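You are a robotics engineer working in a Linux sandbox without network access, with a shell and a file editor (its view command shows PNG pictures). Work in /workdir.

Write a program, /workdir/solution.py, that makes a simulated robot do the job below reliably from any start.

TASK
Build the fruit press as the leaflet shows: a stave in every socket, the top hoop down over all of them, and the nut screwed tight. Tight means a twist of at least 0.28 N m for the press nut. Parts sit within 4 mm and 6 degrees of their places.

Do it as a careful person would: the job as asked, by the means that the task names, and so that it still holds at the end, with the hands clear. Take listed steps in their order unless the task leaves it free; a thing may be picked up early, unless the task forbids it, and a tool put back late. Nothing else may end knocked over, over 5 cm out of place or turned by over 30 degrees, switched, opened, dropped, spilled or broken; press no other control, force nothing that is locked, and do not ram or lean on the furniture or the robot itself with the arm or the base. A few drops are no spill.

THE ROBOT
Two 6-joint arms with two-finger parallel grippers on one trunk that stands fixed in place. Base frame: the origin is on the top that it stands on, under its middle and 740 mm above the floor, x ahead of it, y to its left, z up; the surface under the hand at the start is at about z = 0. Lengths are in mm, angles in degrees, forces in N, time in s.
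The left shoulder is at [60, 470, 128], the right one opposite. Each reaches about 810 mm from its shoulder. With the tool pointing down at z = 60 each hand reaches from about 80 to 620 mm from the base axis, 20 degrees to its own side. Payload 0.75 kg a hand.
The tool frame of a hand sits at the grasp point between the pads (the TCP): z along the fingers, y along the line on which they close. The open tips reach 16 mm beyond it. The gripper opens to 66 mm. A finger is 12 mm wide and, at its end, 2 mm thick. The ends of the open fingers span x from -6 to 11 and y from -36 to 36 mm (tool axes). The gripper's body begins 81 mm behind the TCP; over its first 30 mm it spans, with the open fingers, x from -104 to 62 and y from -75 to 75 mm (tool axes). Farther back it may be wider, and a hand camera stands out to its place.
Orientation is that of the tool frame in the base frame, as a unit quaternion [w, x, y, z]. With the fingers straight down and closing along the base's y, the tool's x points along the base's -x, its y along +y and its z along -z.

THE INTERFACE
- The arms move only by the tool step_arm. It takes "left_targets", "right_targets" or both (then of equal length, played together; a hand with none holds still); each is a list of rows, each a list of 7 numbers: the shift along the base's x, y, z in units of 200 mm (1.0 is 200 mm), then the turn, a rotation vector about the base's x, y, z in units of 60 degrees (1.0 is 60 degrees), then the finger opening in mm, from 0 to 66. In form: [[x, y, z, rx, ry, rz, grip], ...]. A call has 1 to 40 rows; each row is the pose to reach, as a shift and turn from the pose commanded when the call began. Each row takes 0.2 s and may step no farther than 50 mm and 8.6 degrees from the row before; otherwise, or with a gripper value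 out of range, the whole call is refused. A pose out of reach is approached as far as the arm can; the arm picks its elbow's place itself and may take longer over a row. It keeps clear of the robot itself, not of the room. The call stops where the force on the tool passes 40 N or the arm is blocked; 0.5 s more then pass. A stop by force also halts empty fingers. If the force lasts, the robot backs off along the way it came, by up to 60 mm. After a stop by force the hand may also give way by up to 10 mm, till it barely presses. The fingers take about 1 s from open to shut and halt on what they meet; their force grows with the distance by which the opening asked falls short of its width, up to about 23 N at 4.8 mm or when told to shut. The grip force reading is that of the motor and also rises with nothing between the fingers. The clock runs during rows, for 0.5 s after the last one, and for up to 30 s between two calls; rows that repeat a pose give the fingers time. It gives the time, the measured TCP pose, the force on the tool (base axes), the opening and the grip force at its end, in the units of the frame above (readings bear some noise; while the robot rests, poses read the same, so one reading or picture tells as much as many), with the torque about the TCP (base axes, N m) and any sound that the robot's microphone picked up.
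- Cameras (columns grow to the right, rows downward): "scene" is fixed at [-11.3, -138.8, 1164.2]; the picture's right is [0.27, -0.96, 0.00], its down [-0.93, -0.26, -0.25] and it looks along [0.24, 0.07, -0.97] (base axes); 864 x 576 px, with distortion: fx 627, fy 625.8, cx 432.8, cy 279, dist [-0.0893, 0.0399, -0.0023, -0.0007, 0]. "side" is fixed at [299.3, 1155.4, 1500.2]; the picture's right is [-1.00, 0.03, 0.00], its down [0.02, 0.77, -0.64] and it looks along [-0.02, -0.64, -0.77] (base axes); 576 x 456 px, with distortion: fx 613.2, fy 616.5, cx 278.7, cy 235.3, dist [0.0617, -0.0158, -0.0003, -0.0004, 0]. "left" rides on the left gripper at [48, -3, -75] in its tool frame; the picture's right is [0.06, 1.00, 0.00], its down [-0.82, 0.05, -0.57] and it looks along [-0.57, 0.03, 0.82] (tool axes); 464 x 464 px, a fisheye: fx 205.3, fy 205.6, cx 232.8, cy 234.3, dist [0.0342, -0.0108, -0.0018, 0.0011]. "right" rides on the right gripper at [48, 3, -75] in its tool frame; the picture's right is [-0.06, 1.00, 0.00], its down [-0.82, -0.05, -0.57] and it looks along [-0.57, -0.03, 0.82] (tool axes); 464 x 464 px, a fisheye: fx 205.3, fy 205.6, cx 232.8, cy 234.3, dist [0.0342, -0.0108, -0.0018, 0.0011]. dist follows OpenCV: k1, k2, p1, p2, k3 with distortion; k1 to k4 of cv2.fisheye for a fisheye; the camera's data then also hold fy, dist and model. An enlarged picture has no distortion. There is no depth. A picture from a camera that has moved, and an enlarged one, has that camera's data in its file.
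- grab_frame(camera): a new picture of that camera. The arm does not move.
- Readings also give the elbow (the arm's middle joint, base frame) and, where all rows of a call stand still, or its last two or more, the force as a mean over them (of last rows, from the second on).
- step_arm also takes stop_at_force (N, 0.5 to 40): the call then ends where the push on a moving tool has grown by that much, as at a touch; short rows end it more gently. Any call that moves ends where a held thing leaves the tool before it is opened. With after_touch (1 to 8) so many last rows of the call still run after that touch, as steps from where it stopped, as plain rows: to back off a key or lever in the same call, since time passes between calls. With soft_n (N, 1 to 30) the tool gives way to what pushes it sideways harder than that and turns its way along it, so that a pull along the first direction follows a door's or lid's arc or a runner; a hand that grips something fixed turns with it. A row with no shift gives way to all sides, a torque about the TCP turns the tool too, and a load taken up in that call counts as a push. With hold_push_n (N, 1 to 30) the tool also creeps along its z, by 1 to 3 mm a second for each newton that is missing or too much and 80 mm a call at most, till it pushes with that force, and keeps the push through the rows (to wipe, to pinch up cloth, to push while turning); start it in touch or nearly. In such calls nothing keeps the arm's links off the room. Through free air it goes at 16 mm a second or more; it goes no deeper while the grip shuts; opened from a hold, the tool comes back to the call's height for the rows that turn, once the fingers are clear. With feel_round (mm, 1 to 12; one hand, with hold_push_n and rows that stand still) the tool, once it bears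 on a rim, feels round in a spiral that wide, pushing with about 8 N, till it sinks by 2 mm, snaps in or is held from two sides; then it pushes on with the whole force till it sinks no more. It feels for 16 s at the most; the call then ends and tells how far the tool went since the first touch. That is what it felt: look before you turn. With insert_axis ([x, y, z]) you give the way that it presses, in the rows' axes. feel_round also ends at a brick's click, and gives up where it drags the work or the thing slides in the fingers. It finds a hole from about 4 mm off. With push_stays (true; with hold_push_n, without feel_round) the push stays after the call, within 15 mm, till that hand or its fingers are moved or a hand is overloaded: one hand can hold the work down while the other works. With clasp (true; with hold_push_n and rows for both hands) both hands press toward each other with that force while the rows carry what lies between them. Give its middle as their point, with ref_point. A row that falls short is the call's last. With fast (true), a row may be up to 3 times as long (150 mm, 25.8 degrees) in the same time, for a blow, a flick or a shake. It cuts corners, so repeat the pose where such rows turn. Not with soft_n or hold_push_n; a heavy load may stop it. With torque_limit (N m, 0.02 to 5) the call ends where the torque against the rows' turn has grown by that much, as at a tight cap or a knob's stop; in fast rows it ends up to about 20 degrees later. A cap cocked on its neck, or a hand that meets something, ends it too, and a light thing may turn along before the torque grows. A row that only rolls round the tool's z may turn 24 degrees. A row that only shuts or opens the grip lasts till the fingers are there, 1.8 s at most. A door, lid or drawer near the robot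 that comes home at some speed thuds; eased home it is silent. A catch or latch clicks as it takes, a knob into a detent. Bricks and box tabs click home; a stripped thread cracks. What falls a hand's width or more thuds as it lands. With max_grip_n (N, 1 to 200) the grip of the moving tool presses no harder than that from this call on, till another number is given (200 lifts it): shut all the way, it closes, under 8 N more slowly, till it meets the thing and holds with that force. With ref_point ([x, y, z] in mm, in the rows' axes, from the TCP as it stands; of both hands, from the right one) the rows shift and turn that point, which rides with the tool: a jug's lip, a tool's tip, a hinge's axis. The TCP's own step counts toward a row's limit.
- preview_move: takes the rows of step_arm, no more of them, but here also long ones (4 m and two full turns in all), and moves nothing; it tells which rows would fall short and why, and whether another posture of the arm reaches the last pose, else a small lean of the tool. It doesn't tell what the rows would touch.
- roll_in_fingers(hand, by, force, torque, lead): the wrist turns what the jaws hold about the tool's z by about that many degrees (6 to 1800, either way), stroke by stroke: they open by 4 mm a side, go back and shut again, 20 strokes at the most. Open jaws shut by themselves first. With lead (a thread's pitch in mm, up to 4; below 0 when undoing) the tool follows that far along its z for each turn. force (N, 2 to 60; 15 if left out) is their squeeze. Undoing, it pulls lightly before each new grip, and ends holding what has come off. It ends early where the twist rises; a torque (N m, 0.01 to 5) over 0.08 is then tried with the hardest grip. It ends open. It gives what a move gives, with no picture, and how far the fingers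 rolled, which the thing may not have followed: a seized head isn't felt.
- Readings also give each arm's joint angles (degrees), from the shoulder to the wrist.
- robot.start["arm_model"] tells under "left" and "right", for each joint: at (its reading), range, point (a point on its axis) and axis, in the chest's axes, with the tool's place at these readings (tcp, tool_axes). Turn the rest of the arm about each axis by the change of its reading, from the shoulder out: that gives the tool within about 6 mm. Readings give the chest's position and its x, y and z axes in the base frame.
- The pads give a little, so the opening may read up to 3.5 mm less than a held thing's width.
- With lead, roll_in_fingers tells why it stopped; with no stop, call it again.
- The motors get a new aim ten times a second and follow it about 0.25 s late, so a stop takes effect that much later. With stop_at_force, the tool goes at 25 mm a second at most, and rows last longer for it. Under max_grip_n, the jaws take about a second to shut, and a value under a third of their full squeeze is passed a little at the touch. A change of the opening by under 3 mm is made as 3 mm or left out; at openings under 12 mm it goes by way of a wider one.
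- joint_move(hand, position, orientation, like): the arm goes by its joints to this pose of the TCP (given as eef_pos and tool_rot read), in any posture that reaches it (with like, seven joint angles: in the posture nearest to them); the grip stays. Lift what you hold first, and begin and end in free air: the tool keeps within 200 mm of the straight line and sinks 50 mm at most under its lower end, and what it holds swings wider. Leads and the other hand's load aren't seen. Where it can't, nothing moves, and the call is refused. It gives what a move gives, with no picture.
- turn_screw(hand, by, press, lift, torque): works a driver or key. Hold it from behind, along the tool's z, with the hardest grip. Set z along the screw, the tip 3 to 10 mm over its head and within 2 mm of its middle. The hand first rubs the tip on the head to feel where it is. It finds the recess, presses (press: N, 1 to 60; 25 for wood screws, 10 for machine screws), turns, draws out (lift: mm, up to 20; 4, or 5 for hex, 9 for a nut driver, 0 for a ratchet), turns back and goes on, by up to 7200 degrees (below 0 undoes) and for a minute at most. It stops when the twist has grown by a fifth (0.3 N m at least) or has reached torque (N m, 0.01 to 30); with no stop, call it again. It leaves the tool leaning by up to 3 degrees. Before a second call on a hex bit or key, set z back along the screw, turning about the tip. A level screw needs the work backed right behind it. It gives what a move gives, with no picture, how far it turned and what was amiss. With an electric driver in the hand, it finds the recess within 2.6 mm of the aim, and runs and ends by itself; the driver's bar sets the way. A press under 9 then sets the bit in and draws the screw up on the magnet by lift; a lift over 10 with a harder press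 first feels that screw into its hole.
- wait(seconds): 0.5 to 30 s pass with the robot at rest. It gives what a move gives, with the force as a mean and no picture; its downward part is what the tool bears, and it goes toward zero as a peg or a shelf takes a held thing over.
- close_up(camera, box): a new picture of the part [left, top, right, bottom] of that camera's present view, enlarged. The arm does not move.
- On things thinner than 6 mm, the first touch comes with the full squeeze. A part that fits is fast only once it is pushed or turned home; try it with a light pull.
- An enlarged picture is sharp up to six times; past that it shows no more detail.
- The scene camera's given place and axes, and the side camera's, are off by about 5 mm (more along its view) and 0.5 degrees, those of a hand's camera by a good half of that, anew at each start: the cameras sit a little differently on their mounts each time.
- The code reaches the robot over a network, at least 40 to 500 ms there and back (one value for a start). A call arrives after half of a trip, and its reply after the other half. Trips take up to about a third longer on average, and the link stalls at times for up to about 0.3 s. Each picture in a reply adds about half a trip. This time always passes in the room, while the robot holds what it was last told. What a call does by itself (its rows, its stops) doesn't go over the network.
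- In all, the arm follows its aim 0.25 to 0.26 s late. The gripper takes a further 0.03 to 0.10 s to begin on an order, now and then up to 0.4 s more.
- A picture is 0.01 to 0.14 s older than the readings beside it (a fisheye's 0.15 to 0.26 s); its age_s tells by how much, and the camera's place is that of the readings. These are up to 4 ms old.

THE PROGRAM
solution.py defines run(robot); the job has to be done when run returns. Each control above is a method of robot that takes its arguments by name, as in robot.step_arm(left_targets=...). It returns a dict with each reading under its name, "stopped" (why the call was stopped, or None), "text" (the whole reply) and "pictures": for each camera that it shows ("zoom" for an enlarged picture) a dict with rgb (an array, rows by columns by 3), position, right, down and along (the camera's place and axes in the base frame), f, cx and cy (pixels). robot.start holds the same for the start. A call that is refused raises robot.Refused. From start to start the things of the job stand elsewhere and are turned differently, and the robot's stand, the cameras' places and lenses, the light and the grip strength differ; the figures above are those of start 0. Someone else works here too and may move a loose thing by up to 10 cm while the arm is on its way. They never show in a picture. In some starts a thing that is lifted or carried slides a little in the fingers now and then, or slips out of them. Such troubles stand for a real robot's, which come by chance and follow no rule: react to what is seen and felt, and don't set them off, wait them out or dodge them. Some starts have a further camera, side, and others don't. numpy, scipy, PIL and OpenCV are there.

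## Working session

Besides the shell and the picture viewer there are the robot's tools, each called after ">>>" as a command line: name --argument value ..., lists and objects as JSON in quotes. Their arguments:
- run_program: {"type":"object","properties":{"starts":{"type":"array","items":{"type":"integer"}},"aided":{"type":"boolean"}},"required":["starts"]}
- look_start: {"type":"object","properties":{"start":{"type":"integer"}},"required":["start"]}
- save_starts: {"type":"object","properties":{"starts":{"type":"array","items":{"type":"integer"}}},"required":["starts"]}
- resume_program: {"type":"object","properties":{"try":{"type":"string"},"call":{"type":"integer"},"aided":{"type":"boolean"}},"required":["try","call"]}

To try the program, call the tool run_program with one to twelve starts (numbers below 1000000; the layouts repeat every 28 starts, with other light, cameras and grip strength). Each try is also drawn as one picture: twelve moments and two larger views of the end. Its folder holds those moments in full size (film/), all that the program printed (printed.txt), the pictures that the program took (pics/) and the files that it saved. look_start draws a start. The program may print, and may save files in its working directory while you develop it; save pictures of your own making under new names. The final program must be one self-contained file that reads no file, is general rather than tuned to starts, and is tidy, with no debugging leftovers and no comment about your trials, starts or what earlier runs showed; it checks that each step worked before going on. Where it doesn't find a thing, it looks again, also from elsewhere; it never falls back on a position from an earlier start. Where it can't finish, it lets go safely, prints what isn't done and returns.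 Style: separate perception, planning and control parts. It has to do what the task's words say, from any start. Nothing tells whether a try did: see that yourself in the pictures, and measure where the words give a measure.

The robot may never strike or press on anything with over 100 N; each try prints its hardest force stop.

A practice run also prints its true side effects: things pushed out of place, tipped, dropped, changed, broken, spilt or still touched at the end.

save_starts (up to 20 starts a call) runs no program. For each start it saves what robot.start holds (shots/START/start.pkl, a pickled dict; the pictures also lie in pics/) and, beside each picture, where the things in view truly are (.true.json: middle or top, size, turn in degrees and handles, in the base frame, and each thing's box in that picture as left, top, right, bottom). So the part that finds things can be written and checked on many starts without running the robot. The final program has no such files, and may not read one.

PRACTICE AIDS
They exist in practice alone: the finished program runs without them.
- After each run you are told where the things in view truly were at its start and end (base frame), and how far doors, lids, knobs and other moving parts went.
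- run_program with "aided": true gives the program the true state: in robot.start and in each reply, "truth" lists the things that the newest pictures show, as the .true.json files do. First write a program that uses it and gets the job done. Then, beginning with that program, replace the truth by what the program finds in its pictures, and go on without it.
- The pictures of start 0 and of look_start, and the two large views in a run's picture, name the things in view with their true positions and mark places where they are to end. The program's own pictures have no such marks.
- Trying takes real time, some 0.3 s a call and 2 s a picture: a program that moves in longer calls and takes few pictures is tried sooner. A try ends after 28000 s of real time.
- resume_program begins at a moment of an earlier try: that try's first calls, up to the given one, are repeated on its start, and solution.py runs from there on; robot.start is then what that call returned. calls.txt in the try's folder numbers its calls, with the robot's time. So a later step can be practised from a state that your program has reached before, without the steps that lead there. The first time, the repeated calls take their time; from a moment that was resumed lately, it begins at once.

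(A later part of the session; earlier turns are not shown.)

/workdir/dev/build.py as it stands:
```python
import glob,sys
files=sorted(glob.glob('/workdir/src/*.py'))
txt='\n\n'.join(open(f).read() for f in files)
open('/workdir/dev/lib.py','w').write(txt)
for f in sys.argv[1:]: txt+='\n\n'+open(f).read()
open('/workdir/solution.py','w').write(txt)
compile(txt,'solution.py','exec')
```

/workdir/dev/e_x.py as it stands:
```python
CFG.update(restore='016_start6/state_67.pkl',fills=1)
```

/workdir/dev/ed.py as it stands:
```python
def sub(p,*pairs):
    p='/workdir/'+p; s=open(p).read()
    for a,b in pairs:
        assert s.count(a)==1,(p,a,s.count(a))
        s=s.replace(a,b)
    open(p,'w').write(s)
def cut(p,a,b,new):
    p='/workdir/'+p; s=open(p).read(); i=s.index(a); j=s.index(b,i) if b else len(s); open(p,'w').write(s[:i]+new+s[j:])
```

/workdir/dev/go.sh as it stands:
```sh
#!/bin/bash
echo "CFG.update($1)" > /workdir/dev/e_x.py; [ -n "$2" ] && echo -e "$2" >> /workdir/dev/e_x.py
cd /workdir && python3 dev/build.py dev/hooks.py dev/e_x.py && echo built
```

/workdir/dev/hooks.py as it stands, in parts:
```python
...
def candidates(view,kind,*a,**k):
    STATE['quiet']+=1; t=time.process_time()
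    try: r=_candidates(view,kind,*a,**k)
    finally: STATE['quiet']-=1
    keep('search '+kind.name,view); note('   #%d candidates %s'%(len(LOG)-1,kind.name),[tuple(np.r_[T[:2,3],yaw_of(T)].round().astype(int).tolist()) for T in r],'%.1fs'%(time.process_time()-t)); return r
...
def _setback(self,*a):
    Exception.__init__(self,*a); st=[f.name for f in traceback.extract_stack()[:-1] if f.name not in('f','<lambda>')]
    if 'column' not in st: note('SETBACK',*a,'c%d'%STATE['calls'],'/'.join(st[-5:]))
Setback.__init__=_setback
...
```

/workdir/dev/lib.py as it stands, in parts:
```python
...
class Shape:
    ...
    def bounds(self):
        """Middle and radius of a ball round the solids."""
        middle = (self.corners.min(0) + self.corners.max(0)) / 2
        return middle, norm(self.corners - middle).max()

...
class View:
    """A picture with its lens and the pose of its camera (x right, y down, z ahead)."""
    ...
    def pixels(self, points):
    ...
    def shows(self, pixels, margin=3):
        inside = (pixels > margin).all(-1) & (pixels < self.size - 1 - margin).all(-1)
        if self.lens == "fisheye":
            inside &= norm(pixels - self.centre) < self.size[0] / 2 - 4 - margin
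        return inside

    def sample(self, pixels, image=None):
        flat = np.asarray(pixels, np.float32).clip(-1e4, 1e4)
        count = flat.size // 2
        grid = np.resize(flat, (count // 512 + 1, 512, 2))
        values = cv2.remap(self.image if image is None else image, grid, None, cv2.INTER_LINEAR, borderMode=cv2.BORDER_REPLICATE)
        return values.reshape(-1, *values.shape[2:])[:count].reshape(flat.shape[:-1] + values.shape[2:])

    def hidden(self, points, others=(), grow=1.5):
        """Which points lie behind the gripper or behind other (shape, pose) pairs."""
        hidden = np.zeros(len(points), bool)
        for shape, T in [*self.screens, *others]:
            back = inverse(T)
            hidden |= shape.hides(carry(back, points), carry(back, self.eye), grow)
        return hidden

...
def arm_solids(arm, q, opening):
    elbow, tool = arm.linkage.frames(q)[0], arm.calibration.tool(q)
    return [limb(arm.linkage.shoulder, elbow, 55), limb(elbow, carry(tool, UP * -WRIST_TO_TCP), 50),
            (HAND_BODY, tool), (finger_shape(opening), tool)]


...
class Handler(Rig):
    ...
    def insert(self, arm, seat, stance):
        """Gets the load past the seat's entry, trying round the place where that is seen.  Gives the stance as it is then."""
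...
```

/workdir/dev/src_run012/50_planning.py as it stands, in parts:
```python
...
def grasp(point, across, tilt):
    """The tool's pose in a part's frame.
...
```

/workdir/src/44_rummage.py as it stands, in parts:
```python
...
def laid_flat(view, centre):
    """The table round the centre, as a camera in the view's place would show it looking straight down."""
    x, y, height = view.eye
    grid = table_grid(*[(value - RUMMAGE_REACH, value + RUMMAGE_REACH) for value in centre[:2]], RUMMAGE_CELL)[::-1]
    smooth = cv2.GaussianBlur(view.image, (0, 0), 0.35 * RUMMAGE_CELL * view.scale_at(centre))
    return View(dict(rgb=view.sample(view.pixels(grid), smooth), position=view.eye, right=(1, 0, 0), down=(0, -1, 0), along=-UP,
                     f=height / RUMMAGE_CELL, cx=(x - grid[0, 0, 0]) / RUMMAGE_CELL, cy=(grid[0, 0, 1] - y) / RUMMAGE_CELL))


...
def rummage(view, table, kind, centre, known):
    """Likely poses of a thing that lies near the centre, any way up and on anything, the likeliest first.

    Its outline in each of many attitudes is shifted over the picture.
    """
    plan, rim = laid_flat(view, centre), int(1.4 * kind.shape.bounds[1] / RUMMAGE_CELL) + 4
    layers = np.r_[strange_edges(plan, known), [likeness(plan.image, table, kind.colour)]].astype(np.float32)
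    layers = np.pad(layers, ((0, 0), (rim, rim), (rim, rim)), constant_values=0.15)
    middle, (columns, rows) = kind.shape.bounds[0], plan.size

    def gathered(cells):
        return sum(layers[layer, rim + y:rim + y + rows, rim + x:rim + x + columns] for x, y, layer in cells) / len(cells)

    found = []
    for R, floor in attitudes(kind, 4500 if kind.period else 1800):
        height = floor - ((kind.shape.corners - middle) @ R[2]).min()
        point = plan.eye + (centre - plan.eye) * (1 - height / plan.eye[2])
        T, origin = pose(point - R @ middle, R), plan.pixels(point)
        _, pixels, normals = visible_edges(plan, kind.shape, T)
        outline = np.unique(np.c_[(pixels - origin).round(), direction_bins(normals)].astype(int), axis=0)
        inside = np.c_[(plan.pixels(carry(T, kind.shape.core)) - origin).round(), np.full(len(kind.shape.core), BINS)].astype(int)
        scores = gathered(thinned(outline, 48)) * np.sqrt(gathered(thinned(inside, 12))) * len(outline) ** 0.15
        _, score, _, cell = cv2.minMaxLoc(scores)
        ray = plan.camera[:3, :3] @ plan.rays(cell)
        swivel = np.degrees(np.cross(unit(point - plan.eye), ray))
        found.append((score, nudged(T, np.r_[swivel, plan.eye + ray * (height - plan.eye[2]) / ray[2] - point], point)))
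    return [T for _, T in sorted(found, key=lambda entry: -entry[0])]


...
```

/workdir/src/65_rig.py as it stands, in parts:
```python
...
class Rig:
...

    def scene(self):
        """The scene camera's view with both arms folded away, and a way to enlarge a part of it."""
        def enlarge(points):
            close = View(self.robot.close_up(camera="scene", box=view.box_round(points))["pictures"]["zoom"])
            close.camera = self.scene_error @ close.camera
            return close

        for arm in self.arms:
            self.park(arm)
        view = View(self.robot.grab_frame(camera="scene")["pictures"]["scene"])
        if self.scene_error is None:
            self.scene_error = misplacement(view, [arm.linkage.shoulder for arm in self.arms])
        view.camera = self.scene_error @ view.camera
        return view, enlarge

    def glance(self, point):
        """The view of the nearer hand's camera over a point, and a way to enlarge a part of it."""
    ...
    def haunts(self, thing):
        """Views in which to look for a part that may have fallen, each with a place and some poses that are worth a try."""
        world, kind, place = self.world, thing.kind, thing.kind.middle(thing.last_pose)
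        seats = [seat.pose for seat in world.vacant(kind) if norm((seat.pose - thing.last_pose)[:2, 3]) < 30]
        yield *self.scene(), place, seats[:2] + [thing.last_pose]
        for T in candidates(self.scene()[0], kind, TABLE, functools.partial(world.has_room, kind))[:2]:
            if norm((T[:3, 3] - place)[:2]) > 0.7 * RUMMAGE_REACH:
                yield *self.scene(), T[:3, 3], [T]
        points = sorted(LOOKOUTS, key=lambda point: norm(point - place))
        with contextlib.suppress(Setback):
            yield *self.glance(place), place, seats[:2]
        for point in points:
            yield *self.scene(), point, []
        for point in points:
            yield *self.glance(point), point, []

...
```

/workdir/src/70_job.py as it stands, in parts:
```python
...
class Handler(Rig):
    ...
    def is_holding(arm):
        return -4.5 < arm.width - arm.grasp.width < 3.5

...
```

```bash
cd /workdir; cut -c1-200 runs/017_start6/log.txt
```

```text
   #0 suspects strainer disc at [310.    4.1 213.6] [([286, -140, 9], 179, 5)] 7.9s
  go r [ -24.9 -222.9  208.9] lean 0.3 w66.0 c72 t154 +1 
  grip r [ -24.5 -223.   209.1] lean 0.3 w66.0 c73 t155 +1 
   #3 SECOND strainer disc True sup 0.99 n265 col 1.00 at [ 283.5 -138.2   11.1] lean 179
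CHECKPOINT call 75
SWAP strainer disc right pinch 26 cost 5.4 (1.8s)
  go r [ -48.  -205.    81.8] lean 10.2 w66.0 c76 t164 +1 
  grip r [ -48.  -205.    81.2] lean 10.1 w50.9 c77 t165 +1 
    #4 STRAINER 0.88 n192 [ 0.2 -0.3  0.   1.5  0.3  0.1]
  slide r [ -46.7 -207.1   52.7] lean 10.1 w50.9 c79 t167 +1 [-0.1  0.1 -0.1 -0.9  0.5 -0.7]
  slide r [ -47.4 -207.1   32.5] lean 10.0 w50.9 c80 t168 +1 [-0.1  0.1 -0.  -0.3  0.5 -0.5]
    #5 STRAINER 0.86 n133 [ 0.1 -0.1 -0.   0.4  0.2 -0.1]
  trim r [ -48.4 -206.4   29.7] lean 10.2 w50.9 c83 t171 +2 [0.1 0.  0.1 1.  0.1 0.3]
  grip r [ -47.6 -206.6   29.5] lean 10.1 w42.2 c84 t172 +1 
  slide r [ -27.9 -223.2   44.7] lean 178.9 w41.8 c85 t174 +1 [ 0.9 -0.5 -0.   1.9  2.9  5.8]
    #6 STRAINER 0.99 n137 [-2.9  1.7 -0.  -0.1 -0.3  0.1]
  see_load r [ -28.  -223.5   44.5] lean 175.5 w41.8 c86 t174 +1 [-3.5 -0.8  0.2 -0.5  0.6  0.5]
  grip l [-173.2  398.4  281.7] lean 5.1 w55.9 c87 t178 +1 
  go r [ 48.8 -83.5 398.6] lean 115.2 w41.8 c88 t183 +1 
    #7 STRAINER 0.97 n135 [-0.   0.3 -0.3  0.1 -0.2 -0.3]
  see_load r [ 48.8 -83.8 398.2] lean 115.4 w41.8 c89 t183 +1 [-3.8 -0.7 -0.1 -0.6  0.5  0.4]
  go l [ 88.6 -13.4 400.5] lean 86.0 w55.9 c90 t190 +1 
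    #8 STRAINER 0.90 n304 [ 0.5 -0.   0.7  5.3  5.1  4.6]
  slide l [ 74.2 -39.7 397.7] lean 85.1 w55.9 c92 t191 +1 [ 0.5  0.6 -0.2 -1.8 -0.5 -0.1]
  slide l [ 64.4 -56.7 396. ] lean 84.7 w55.9 c93 t193 +1 [ 0.   0.6 -0.  -0.6 -1.4  0.2]
    #9 STRAINER 0.87 n256 [ 0.1 -0.1 -0.2 -0.9 -0.7  1.7]
  trim l [ 61.5 -60.6 397.5] lean 85.1 w55.9 c96 t195 +2 [ 0.1 -0.4  0.3  0.6 -0.   0.2]
  grip l [ 63.2 -59.4 398.2] lean 85.1 w27.4 c97 t196 +1 
  grip r [ 22.  -81.2 416. ] lean 59.4 w49.9 c98 t197 +1 
  slide r [ 14.8 -97.5 429. ] lean 59.8 w49.9 c99 t199 +1 [-0.6 -0.2  0.3 -0.4  0.8 -2.9]
  slide r [  -0.  -128.9  451.9] lean 60.3 w49.9 c100 t201 +1 [-0.5  0.1  0.1 -0.5  0.4 -2.8]
  slide l [ 81.1 -36.5 408.4] lean 114.8 w27.4 c101 t204 +1 [ 0.3  0.7 -1.2 -9.4 -5.6  0.2]
    #10 STRAINER 0.91 n224 [-0.  -0.1 -0.  -1.6 -1.7  0.6]
  see_load l [ 79.5 -38.2 409. ] lean 114.7 w27.4 c102 t204 +1 [-0.   0.2  0.5  0.6 -0.2  2.3]
  grip l [ 82.2 -36.1 409.5] lean 114.8 w27.4 c103 t205 +1 
  go r [-176.  -552.9  281.3] lean 5.6 w49.9 c104 t210 +1 
  go l [-202.6    2.    27.6] lean 0.8 w27.1 c105 t219 +1 
  slide l [-193.9    5.5    3. ] lean 0.5 w27.1 c106 t220 +1 [ 0.5  0.1 -1.1 -7.3  1.8 -6. ]
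  grip l [-192.3    7.3   26.6] lean 30.2 w36.0 c107 t221 +1 
  slide l [-190.6    8.2   51. ] lean 30.3 w36.0 c108 t223 +1 [-0.2  0.1 -0.  -1.7 -0.9 -0.4]
    #11 STRAINER 0.90 n294 [-0.1  1.1  0.   8.1 -1.4  3.3]
CHECKPOINT call 109
MOVE strainer disc left grasp 1 cost 4.2 drop 66  from [118.1  88.6   3.3] to [ 0.  0. 40.] (4.8s)
  go l [-183.     2.7   76. ] lean 1.1 w36.0 c110 t234 +1 
  grip l [-183.     3.    75.1] lean 1.0 w56.2 c111 t236 +1 
    #12 STRAINER 0.88 n289 [-0.3 -0.9  0.   2.1 -0.  -0.1]
  slide l [-190.7    2.2   48.6] lean 0.5 w56.2 c113 t238 +1 [ 0.2  0.1  0.2  0.9  0.7 -1.8]
  slide l [-188.9    3.5   26.5] lean 0.3 w56.2 c114 t240 +1 [ 0.   0.1 -0.1 -1.3 -0.7  0.3]
    #13 STRAINER 0.88 n257 [-0.2 -0.1  0.  -0.1 -0.4  0.2]
  trim l [-191.1    2.3   24.7] lean 0.4 w56.2 c118 t243 +3 [-0.1 -0.1 -0.2  0.9  0.1  0.3]
  grip l [-191.5    2.    24.8] lean 0.5 w25.4 c119 t244 +1 
  slide l [-192.     6.6   33.2] lean 0.3 w25.4 c120 t246 +1 [-0.5 -0.2 -0.  -0.5 -1.5  2.4]
    #14 STRAINER 0.86 n203 [ 0.   0.1  0.   0.   0.1 -0. ]
  see_load l [-192.     6.7   33.2] lean 0.4 w25.4 c121 t246 +1 [-0.   0.1  0.2 -0.  -0.3 -0.6]
  go l [ 50.4 -35.  214.9] lean 4.0 w25.4 c122 t253 +1 
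    #15 STRAINER 0.85 n199 [ 0.1  0.1 -0.  -0.3 -0.1  0.2]
  see_load l [ 50.1 -35.1 215.1] lean 3.8 w25.4 c123 t253 +1 [-0.  -0.1  0.2  0.  -0.2 -0.6]
    #16 PRESS 0.84 n497 [-0.4 -0.  -0.  -0.1  1.5 -1. ]
  slide l [ -0.2   0.3 209.3] lean 0.2 w25.4 c125 t256 +1 [ 0.2 -0.1  0.4  0.2 -0.3 -1.3]
  slide l [ -0.5  -0.1 199.2] lean 1.0 w25.4 c126 t257 +1 [ 0.2 -0.1  0.1 -0.   0.8 -0.7]
  trim l [ -1.2   1.  199.1] lean 0.6 w25.4 c131 t262 +5 [-0.2 -0.  -0.2  0.7 -0.2 -0.6]
  peck=True l [  0.5   0.  181.8] lean 1.6 w25.4 c132 t264 +7 
  slide l [  0.3   0.4 107.4] lean 0.4 w25.4 c133 t267 +1 [-0.2 -0.4 -0.1 -0.4 -0.4 -1.4]
  grip l [  2.7  -3.4 130. ] lean 0.3 w35.5 c134 t268 +1 
  slide l [  3.5  -4.7 155.8] lean 0.2 w35.5 c135 t270 +1 [ 0.2  0.2 -0.  -0.8  1.5 -1.9]
    #17 STRAINER 0.91 n230 [ 0.1  0.1 -0.  -0.1  0.8  3.2]
  MISFIT strainer disc 0.72 [  0.    0.2 -60.   -0.1   0.8   3.2]
  go l [-170.9  395.1  282.6] lean 5.3 w35.5 c137 t278 +1 
END calls 137 clock 278 cpu 32
```

View /workdir/runs/017_start6/film.png

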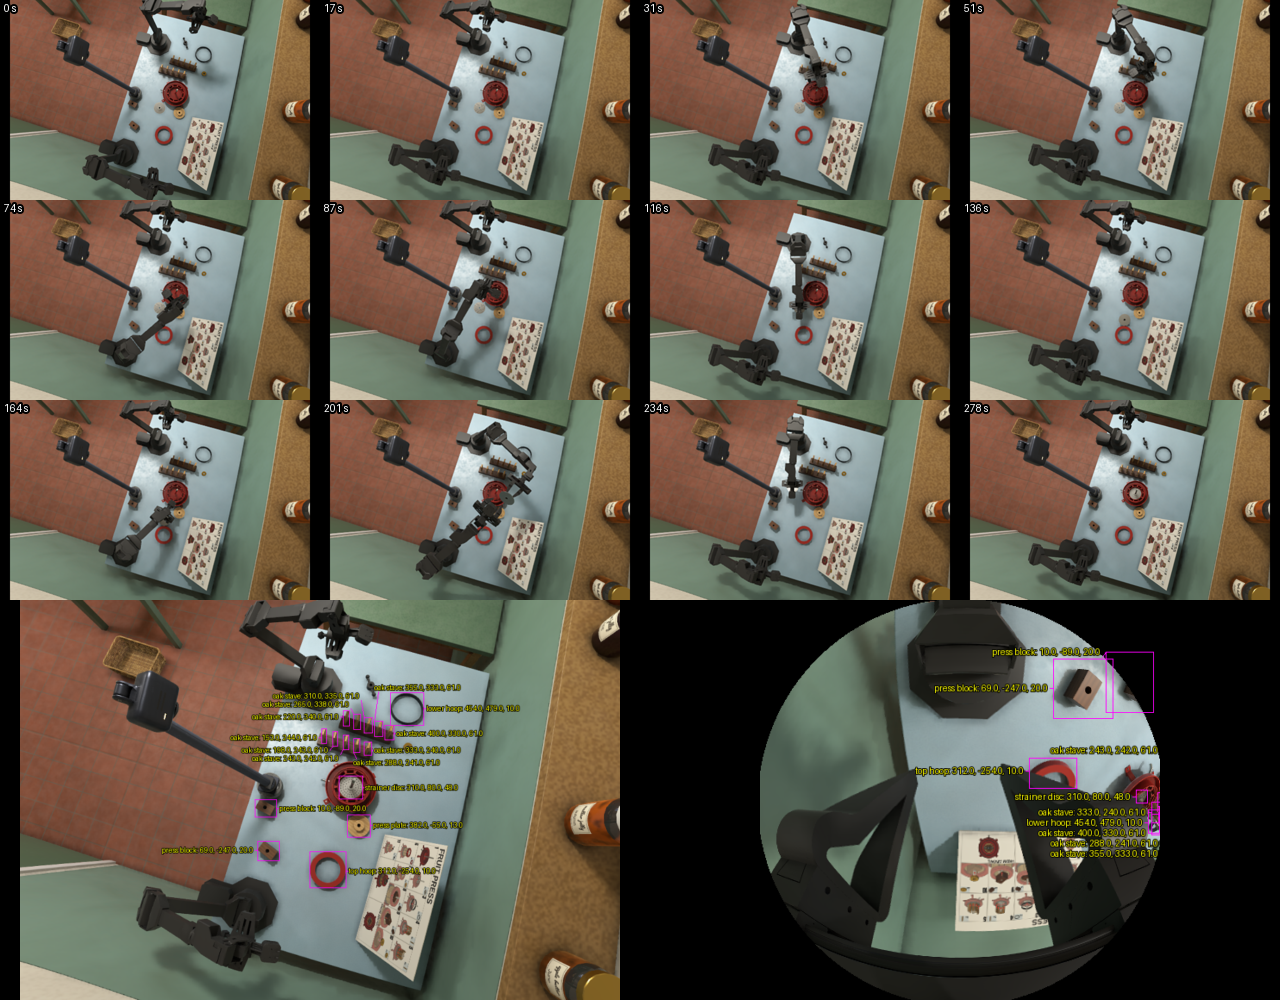

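```bash
cd /workdir; cp -r src dev/src_run017; dev/go.sh "p=1,seed=1"
```

```text
built
```

>>> run_program --starts '[22]'

```text
start 22: the program ran to its end; ended at 349 s after 156 calls; force stops 0; side effects: none; picture: runs/018_start22/film.png
truly, at the start (base frame, mm): strainer disc middle [286.0, -195.0, 8.0], turned 33.0 degrees; lower hoop middle [475.0, 504.0, 10.0], turned -88.0 degrees; top hoop middle [368.0, -395.0, 10.0], turned -142.0 degrees; oak stave middle [285.0, 161.0, 61.0], turned -7.0 degrees; oak stave middle [330.0, 156.0, 61.0], turned -7.0 degrees; oak stave middle [374.0, 151.0, 61.0], turned -7.0 degrees; oak stave middle [419.0, 145.0, 61.0], turned -7.0 degrees; oak stave middle [464.0, 140.0, 61.0], turned -7.0 degrees; oak stave middle [302.0, 276.0, 61.0], turned -8.0 degrees; oak stave middle [347.0, 269.0, 61.0], turned -8.0 degrees; oak stave middle [391.0, 263.0, 61.0], turned -8.0 degrees; oak stave middle [436.0, 257.0, 61.0], turned -8.0 degrees; oak stave middle [480.0, 250.0, 61.0], turned -8.0 degrees; press plate middle [101.0, -97.0, 13.0], turned 171.0 degrees; press block middle [436.0, 32.0, 20.0], turned 90.0 degrees; press block middle [96.0, -324.0, 20.0], turned 66.0 degrees
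truly, at the end (base frame, mm): strainer disc middle [310.0, 30.0, 48.0], turned -3.0 degrees; lower hoop middle [332.0, 43.0, 78.0], turned 168.0 degrees; top hoop middle [368.0, -395.0, 10.0], turned -142.0 degrees; oak stave middle [285.0, 161.0, 61.0], turned -7.0 degrees; oak stave middle [330.0, 156.0, 61.0], turned -7.0 degrees; oak stave middle [374.0, 151.0, 61.0], turned -7.0 degrees; oak stave middle [419.0, 145.0, 61.0], turned -7.0 degrees; oak stave middle [464.0, 140.0, 61.0], turned -7.0 degrees; oak stave middle [302.0, 276.0, 61.0], turned -8.0 degrees; oak stave middle [347.0, 269.0, 61.0], turned -8.0 degrees; oak stave middle [391.0, 263.0, 61.0], turned -8.0 degrees; oak stave middle [436.0, 257.0, 61.0], turned -8.0 degrees; oak stave middle [480.0, 250.0, 61.0], turned -8.0 degrees; press plate middle [101.0, -97.0, 13.0], turned 171.0 degrees; press block middle [436.0, 32.0, 20.0], turned 90.0 degrees; press block middle [96.0, -324.0, 20.0], turned 66.0 degrees
Setback: injected drop
Setback: injected drop
Traceback (most recent call last):
  File "solution.py", line 1043, in suspects
    for T in starts + rummage(enlarge(centre + circle(1.2 * RUMMAGE_REACH, 0)), view.table, kind, centre, known)[:300]:
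                      ~~~~~~~^^^^^^^^^^^^^^^^^^^^^^^^^^^^^^^^^^^^^^^^^^^^^^^^^^^^^^^^^^^^^^^^^^^^^^^^^^^^^^^^^^^
  File "solution.py", line 1026, in rummage
    scores = gathered(thinned(outline, 48)) * np.sqrt(gathered(thinned(inside, 12))) * len(outline) ** 0.15
             ~~~~~~~~^^^^^^^^^^^^^^^^^^^^^^
  File "solution.py", line 1016, in gathered
    return sum(layers[layer, rim + y:rim + y + rows, rim + x:rim + x + columns] for x, y, layer in cells) / len(cells)
           ~~~^^^^^^^^^^^^^^^^^^^^^^^^^^^^^^^^^^^^^^^^^^^^^^^^^^^^^^^^^^^^^^^^^^^^^^^^^^^^^^^^^^^^^^^^^^^
ValueError: operands could not be broadcast together with shapes (140,0) (140,140)
```

```bash
cd /workdir; python3 - <<'EOF'
import sys; sys.path.insert(0,'/workdir/dev')
from ed import *
sub('src/44_rummage.py',('''        return sum(layers[layer, rim + y:rim + y + rows, rim + x:rim + x + columns] for x, y, layer in cells) / len(cells)
''','''        corners = rim + cells[:, :2].clip(-rim, rim)
        return sum(layers[layer, y:y + rows, x:x + columns] for (x, y), layer in zip(corners, cells[:, 2])) / len(cells)
'''),('int(1.4 * kind.shape.bounds[1]','int(1.6 * kind.shape.bounds[1]'))
EOF
grep -v '^  slide\|^  grip\|^  trim\|^  go \|^    #' runs/018_start22/log.txt | sed -n '25,$p' | cut -c1-200
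```

```text
CHECKPOINT call 40
MOVE strainer disc right grasp 4 cost 5.8 drop 12  from [ 285.9 -195.4    0. ] to [ 0.  0. 40.] (0.8s)
  see_load r [ -25.3 -228.    32.3] lean 0.6 w26.9 c49 t120 +1 [-0.2 -0.2 -0.3 -1.  -0.2  0.8]
INJECT drop strainer disc r [ -23.6 -223.7  250. ] lean 1.6 w26.9 c50 t126 [ 289.7 -191.3  250. ]
SETBACK injected drop c51 insert/hover/travel/go/follow
CHECKPOINT call 62
   #70 suspects strainer disc at [ 316.8 -124.3  252.9] [([291, -203, 4], 0, 5)] 6.7s
   #73 SECOND strainer disc True sup 0.90 n325 col 1.00 at [ 293.  -202.1   10.3] lean 0
MOVE strainer disc right grasp 3 cost 6.0 drop 60  from [ 293.1 -202.1    2.8] to [ 0.  0. 40.] (1.1s)
  see_load r [ -18.4 -234.    33.8] lean 0.4 w25.7 c82 t180 +1 [-0.1  0.   0.  -2.9 -0.2 -0.4]
  see_load r [ 62.1   8.6 215.5] lean 4.1 w25.7 c84 t186 +1 [-0.   0.1 -0.1 -2.9 -0.2 -0.4]
  peck=True r [ -0.8   0.6 178.3] lean 1.6 w25.7 c88 t194 +2 
  MISFIT strainer disc 0.45 [ 0.  -0.  60.  -0.5 -1.7  1.2]
CHECKPOINT call 92
MOVE lower hoop left grasp 8 cost 5.2 drop 5  from [473.4 503.9   0. ] to [ 0.  0. 62.] (3.0s)
  see_load l [164.  472.6  26.1] lean 3.5 w3.1 c105 t232 +1 [-0.   3.9 -0.1  0.3  2.   0.1]
INJECT drop lower hoop l [  3.2   6.6 214.9] lean 0.6 w3.1 c106 t241 [316.4  39.  214.9]
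SETBACK injected drop c107 insert/hover/travel/go/follow
SETBACK the lower hoop is not seen where it should be c115 persist/free_hands/put_down/leave/locate
CHECKPOINT call 123
   #91 suspects lower hoop at [440. 480.  10.] [] 13.2s
   #97 candidates lower hoop [(172, -590, 0), (252, -681, 0), (131, -628, 0), (289, -614, 0), (63, -643, 0)] 1.0s
   #98 suspects lower hoop at [ 171.6 -590.3   -0.8] [] 6.6s
   #102 suspects lower hoop at [ 251.9 -681.4   -1. ] [([174, -553, 201], 101, 5), ([251, -572, 98], 113, 5)] 14.2s
SETBACK a pose is out of reach c143 second_look/second_look/best_overlook/overlook/leaning
SETBACK a pose is out of reach c143 second_look/second_look/best_overlook/overlook/leaning
SETBACK a pose is out of reach c143 second_look/second_look/best_overlook/overlook/leaning
SETBACK a pose is out of reach c143 second_look/second_look/best_overlook/overlook/leaning
SETBACK a pose is out of reach c143 second_look/second_look/best_overlook/overlook/leaning
SETBACK a pose is out of reach c143 second_look/second_look/best_overlook/overlook/leaning
SETBACK a pose is out of reach c143 second_look/second_look/best_overlook/overlook/leaning
SETBACK a pose is out of reach c143 second_look/second_look/best_overlook/overlook/leaning
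SETBACK a pose is out of reach c143 second_look/second_look/best_overlook/overlook/leaning
SETBACK a pose is out of reach c143 second_look/second_look/best_overlook/overlook/leaning
SETBACK a pose is out of reach c143 second_look/second_look/best_overlook/overlook/leaning
SETBACK a pose is out of reach c143 second_look/second_look/best_overlook/overlook/leaning
SETBACK a pose is out of reach c143 second_look/second_look/best_overlook/overlook/leaning
SETBACK a pose is out of reach c143 second_look/second_look/best_overlook/overlook/leaning
SETBACK a pose is out of reach c143 second_look/second_look/best_overlook/overlook/leaning
SETBACK a pose is out of reach c143 second_look/second_look/best_overlook/overlook/leaning
SETBACK a pose is out of reach c143 second_look/second_look/best_overlook/overlook/leaning
SETBACK a pose is out of reach c143 second_look/second_look/best_overlook/overlook/leaning
SETBACK a pose is out of reach c143 second_look/second_look/best_overlook/overlook/leaning
SETBACK a pose is out of reach c143 second_look/second_look/best_overlook/overlook/leaning
SETBACK a pose is out of reach c143 second_look/second_look/best_overlook/overlook/leaning
SETBACK a pose is out of reach c143 second_look/second_look/best_overlook/overlook/leaning
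SETBACK a pose is out of reach c143 second_look/second_look/best_overlook/overlook/leaning
SETBACK a pose is out of reach c143 second_look/second_look/best_overlook/overlook/leaning
SETBACK a pose is out of reach c143 second_look/second_look/best_overlook/overlook/leaning
SETBACK a pose is out of reach c143 second_look/second_look/best_overlook/overlook/leaning
SETBACK a pose is out of reach c143 second_look/second_look/best_overlook/overlook/leaning
SETBACK a pose is out of reach c143 second_look/second_look/best_overlook/overlook/leaning
SETBACK a pose is out of reach c143 second_look/second_look/best_overlook/overlook/leaning
SETBACK a pose is out of reach c143 second_look/second_look/best_overlook/overlook/leaning
SETBACK a pose is out of reach c143 second_look/second_look/best_overlook/overlook/leaning
SETBACK a pose is out of reach c143 second_look/second_look/best_overlook/overlook/leaning
SETBACK a pose is out of reach c143 second_look/second_look/best_overlook/overlook/leaning
   #108 SECOND lower hoop False sup 0.23 n71 col 0.29 at [ 173.9 -556.7  133.3] lean 79
SETBACK a pose is out of reach c147 second_look/second_look/best_overlook/overlook/leaning
SETBACK a pose is out of reach c147 second_look/second_look/best_overlook/overlook/leaning
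SETBACK a pose is out of reach c147 second_look/second_look/best_overlook/overlook/leaning
SETBACK a pose is out of reach c147 second_look/second_look/best_overlook/overlook/leaning
SETBACK a pose is out of reach c147 second_look/second_look/best_overlook/overlook/leaning
SETBACK a pose is out of reach c147 second_look/second_look/best_overlook/overlook/leaning
SETBACK a pose is out of reach c147 second_look/second_look/best_overlook/overlook/leaning
SETBACK a pose is out of reach c147 second_look/second_look/best_overlook/overlook/leaning
SETBACK a pose is out of reach c147 second_look/second_look/best_overlook/overlook/leaning
SETBACK a pose is out of reach c147 second_look/second_look/best_overlook/overlook/leaning
SETBACK a pose is out of reach c147 second_look/second_look/best_overlook/overlook/leaning
SETBACK a pose is out of reach c147 second_look/second_look/best_overlook/overlook/leaning
SETBACK a pose is out of reach c147 second_look/second_look/best_overlook/overlook/leaning
SETBACK a pose is out of reach c147 second_look/second_look/best_overlook/overlook/leaning
SETBACK a pose is out of reach c147 second_look/second_look/best_overlook/overlook/leaning
SETBACK a pose is out of reach c147 second_look/second_look/best_overlook/overlook/leaning
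SETBACK a pose is out of reach c147 second_look/second_look/best_overlook/overlook/leaning
SETBACK a pose is out of reach c147 second_look/second_look/best_overlook/overlook/leaning
   #109 SECOND lower hoop False sup 0.16 n64 col 0.40 at [ 234.4 -552.5  166.5] lean 107
Traceback (most recent call last):
  File "solution.py", line 2531, in run
    try: _G.get('experiment',_run)(robot)
         ~~~~~~~~~~~~~~~~~~~~~~~~~^^^^^^^
  File "solution.py", line 2555, in resumed
    try: b.build()
         ~~~~~~~^^
  File "solution.py", line 2375, in build
    self.fill(hardest(self.world, seats))
    ~~~~~~~~~^^^^^^^^^^^^^^^^^^^^^^^^^^^^
  File "solution.py", line 2540, in fill
    _fill(self,seat); CFG['fills']-=1
    ~~~~~^^^^^^^^^^^
  File "solution.py", line 2317, in fill
    if not self.persist(lambda: self.advance(seat), lambda: self.world.filled(seat), 14):
           ~~~~~~~~~~~~^^^^^^^^^^^^^^^^^^^^^^^^^^^^^^^^^^^^^^^^^^^^^^^^^^^^^^^^^^^^^^^^^
  File "solution.py", line 2305, in persist
    action()
    ~~~~~~^^
  File "solution.py", line 2317, in <lambda>
    if not self.persist(lambda: self.advance(seat), lambda: self.world.filled(seat), 14):
                                ~~~~~~~~~~~~^^^^^^
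  File "solution.py", line 2522, in f
    return g(self,*a)
  File "solution.py", line 2281, in advance
    self.find(world.missing(seat.kind, *((RACK, EMPTY_RACK) if seat.kind is STAVE else ())))
    ~~~~~~~~~^^^^^^^^^^^^^^^^^^^^^^^^^^^^^^^^^^^^^^^^^^^^^^^^^^^^^^^^^^^^^^^^^^^^^^^^^^^^^^^
  File "solution.py", line 2043, in find
    self.trace(thing)
    ~~~~~~~~~~^^^^^^^
  File "solution.py", line 2033, in trace
    for poses in suspects(view, enlarge, thing.kind, centre, self.world.standing(), starts)[:3]:
                 ~~~~~~~~^^^^^^^^^^^^^^^^^^^^^^^^^^^^^^^^^^^^^^^^^^^^^^^^^^^^^^^^^^^^^^^^^^
  File "solution.py", line 2428, in suspects
    try: r=_suspects(view,enl,kind,centre,known,starts)
           ~~~~~~~~~^^^^^^^^^^^^^^^^^^^^^^^^^^^^^^^^^^^
  File "solution.py", line 1043, in suspects
    for T in starts + rummage(enlarge(centre + circle(1.2 * RUMMAGE_REACH, 0)), view.table, kind, centre, known)[:300]:
                      ~~~~~~~^^^^^^^^^^^^^^^^^^^^^^^^^^^^^^^^^^^^^^^^^^^^^^^^^^^^^^^^^^^^^^^^^^^^^^^^^^^^^^^^^^^
  File "solution.py", line 1026, in rummage
    scores = gathered(thinned(outline, 48)) * np.sqrt(gathered(thinned(inside, 12))) * len(outline) ** 0.15
             ~~~~~~~~^^^^^^^^^^^^^^^^^^^^^^
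  File "solution.py", line 1016, in gathered
    return sum(layers[layer, rim + y:rim + y + rows, rim + x:rim + x + columns] for x, y, layer in cells) / len(cells)
           ~~~^^^^^^^^^^^^^^^^^^^^^^^^^^^^^^^^^^^^^^^^^^^^^^^^^^^^^^^^^^^^^^^^^^^^^^^^^^^^^^^^^^^^^^^^^^^
ValueError: operands could not be broadcast together with shapes (140,0) (140,140) 
END calls 156 clock 348 cpu 118
```

```bash
cd /workdir; grep -A6 'INJECT' runs/018_start22/log.txt | cut -c1-150; grep -h 'grip .* w[0-4]\.[0-9] ' runs/01[2-8]*/log.txt | sed 's/.* w/w/' | cut -d' ' -f1 | sort | uniq -c
```

```text
INJECT drop strainer disc r [ -23.6 -223.7  250. ] lean 1.6 w26.9 c50 t126 [ 289.7 -191.3  250. ]
SETBACK injected drop c51 insert/hover/travel/go/follow
  grip r [   3.6 -157.7  245.4] lean 7.5 w0.0 c52 t129 +1 
  grip r [   4.9 -158.   268.2] lean 23.1 w36.0 c53 t130 +1 
  go r [-174.3 -490.9  282.2] lean 6.4 w36.0 c54 t136 +1 
    #63 TOP_HOOP 0.99 n386 [ 0.3  0.5  0.   0.  -0.  -2.2]
    #64 LOWER_HOOP 0.96 n505 [ 0.3  0.3 -0.  -0.   0.1  0.2]
--
INJECT drop lower hoop l [  3.2   6.6 214.9] lean 0.6 w3.1 c106 t241 [316.4  39.  214.9]
SETBACK injected drop c107 insert/hover/travel/go/follow
  grip l [ -3.4   2.2 190.5] lean 0.0 w0.0 c108 t244 +1 
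  go l [126.8 447.8  26.7] lean 0.2 w0.0 c110 t255 +2 
  slide l [127.2 447.4  -1.3] lean 0.3 w0.0 c111 t257 +1 [-0.2  0.2 -0.1  0.  -0.  -1.8]
  grip l [185.6 412.9  21.2] lean 30.4 w11.0 c112 t258 +1 
  slide l [185.9 411.2  45.2] lean 30.3 w11.0 c113 t260 +1 [ 0.1  0.  -0.1  1.1  1.   0. ]
     13 w0.0
      1 w2.3
      1 w2.9
      1 w3.1
```

```bash
cd /workdir; python3 - <<'EOF'
import sys; sys.path.insert(0,'/workdir/dev')
from ed import *
sub('src/70_job.py',('return -4.5 < arm.width - arm.grasp.width < 3.5','return max(arm.grasp.width - 4.5, 0.5) < arm.width < arm.grasp.width + 3.5'))
sub('src/65_rig.py',
('''    def scene(self):
        """The scene camera's view with both arms folded away, and a way to enlarge a part of it."""
''','''    def scene(self, screened=False):
        """The scene camera's view with both arms folded away, and a way to enlarge a part of it.

        If screened, all that may be hidden by the robot is left out.
        """
'''),
('''            close.camera = self.scene_error @ close.camera
''','''            close.camera, close.screens = self.scene_error @ close.camera, view.screens
'''),
('''        return view, enlarge

    def glance''','''        if screened:
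            view.screens = self.world.fixed + [solid for arm in self.arms for solid in arm_solids(arm, arm.q, arm.width)]
        return view, enlarge

    def glance'''),
('yield *self.scene(), place, seats','yield *self.scene(True), place, seats'),
('candidates(self.scene()[0], kind','candidates(self.scene(True)[0], kind'),
('yield *self.scene(), T[:3, 3], [T]','yield *self.scene(True), T[:3, 3], [T]'),
('yield *self.scene(), point, []','yield *self.scene(True), point, []'),
)
sub('src/44_rummage.py',
('''    """The table round the centre, as a camera in the view's place would show it looking straight down."""
''','''    """The table round the centre, as a camera in the view's place would show it looking straight down.

    What is screened off is left black.
    """
'''),
('''    return View(dict(rgb=view.sample(view.pixels(grid), smooth), position''','''    pixels = view.pixels(grid)
    seen = view.shows(pixels, 0) & ~view.hidden(grid.reshape(-1, 3)).reshape(grid.shape[:2])
    return View(dict(rgb=view.sample(pixels, smooth) * seen[..., None], position'''),
('''    layers = np.pad(layers, ((0, 0)''','''    layers[:, cv2.erode(plan.image[..., 0], np.ones((5, 5))) == 0] = 0.15
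    layers = np.pad(layers, ((0, 0)'''),
)
sub('dev/hooks.py',("if 'column' not in st:","if 'column' not in st and not ('best_overlook' in st and 'leaning' in st):"))
EOF
dev/go.sh "p=1,seed=1,restore='018_start22/state_92.pkl'"
```

```text
built
```

>>> resume_program --try "018_start22" --call 92

```text
start 22: the program ran to its end; ended at 1500 s after 676 calls; force stops 0; side effects: none; picture: runs/019_start22/film.png
truly, at the start (base frame, mm): strainer disc middle [286.0, -195.0, 8.0], turned 33.0 degrees; lower hoop middle [475.0, 504.0, 10.0], turned -88.0 degrees; top hoop middle [368.0, -395.0, 10.0], turned -142.0 degrees; oak stave middle [285.0, 161.0, 61.0], turned -7.0 degrees; oak stave middle [330.0, 156.0, 61.0], turned -7.0 degrees; oak stave middle [374.0, 151.0, 61.0], turned -7.0 degrees; oak stave middle [419.0, 145.0, 61.0], turned -7.0 degrees; oak stave middle [464.0, 140.0, 61.0], turned -7.0 degrees; oak stave middle [302.0, 276.0, 61.0], turned -8.0 degrees; oak stave middle [347.0, 269.0, 61.0], turned -8.0 degrees; oak stave middle [391.0, 263.0, 61.0], turned -8.0 degrees; oak stave middle [436.0, 257.0, 61.0], turned -8.0 degrees; oak stave middle [480.0, 250.0, 61.0], turned -8.0 degrees; press plate middle [101.0, -97.0, 13.0], turned 171.0 degrees; press block middle [436.0, 32.0, 20.0], turned 90.0 degrees; press block middle [96.0, -324.0, 20.0], turned 66.0 degrees
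truly, at the end (base frame, mm): strainer disc middle [310.0, 30.0, 48.0], turned -3.0 degrees; lower hoop middle [311.0, 29.0, 72.0], turned -155.0 degrees; top hoop middle [368.0, -395.0, 10.0], turned -142.0 degrees; oak stave middle [328.0, -25.0, 95.0], turned -72.0 degrees; oak stave middle [357.0, 64.0, 95.0], turned 36.0 degrees; oak stave middle [370.0, 30.0, 95.0], turned 0.0 degrees; oak stave middle [449.0, 202.0, 14.0], turned 80.0 degrees; oak stave middle [464.0, 140.0, 61.0], turned -7.0 degrees; oak stave middle [328.0, 85.0, 95.0], turned 72.0 degrees; oak stave middle [347.0, 269.0, 61.0], turned -8.0 degrees; oak stave middle [391.0, 263.0, 61.0], turned -8.0 degrees; oak stave middle [435.0, 257.0, 61.0], turned -8.0 degrees; oak stave middle [357.0, -4.0, 95.0], turned -35.0 degrees; press plate middle [101.0, -97.0, 13.0], turned 171.0 degrees; press block middle [436.0, 32.0, 20.0], turned 90.0 degrees; press block middle [96.0, -324.0, 20.0], turned 66.0 degrees
Setback: injected drop
Setback: injected drop
Setback: injected drop
Setback: injected drop
Setback: injected drop
Setback: the stave is not seen where it should be
Setback: injected drop
Setback: injected drop
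Setback: no arm can bring the stave to its place
Setback: the stave is not seen where it should be
Setback: the stave has moved
Setback: the stave has moved
Setback: no arm can bring the stave to its place
Setback: no arm can bring the stave to its place
Setback: no arm can bring the stave to its place
Setback: no arm can bring the stave to its place
Setback: no arm can bring the stave to its place
Setback: no arm can bring the stave to its place
Setback: no arm can bring the stave to its place
Setback: no arm can bring the stave to its place
Setback: no arm can bring the stave to its place
Stopped the stave could not be fitted
['a stave is not fitted', 'a stave is not fitted', 'a stave is not fitted', 'a stave is not fitted', 'a stave is not fitted', 'a top hoop is not fitted', 'a press plate is not fitted', 'a press block is not fitted', 'a press block is not fitted', 'a washer is not fitted', 'a press nut is not fitted', 'the press nut is not tight']
```

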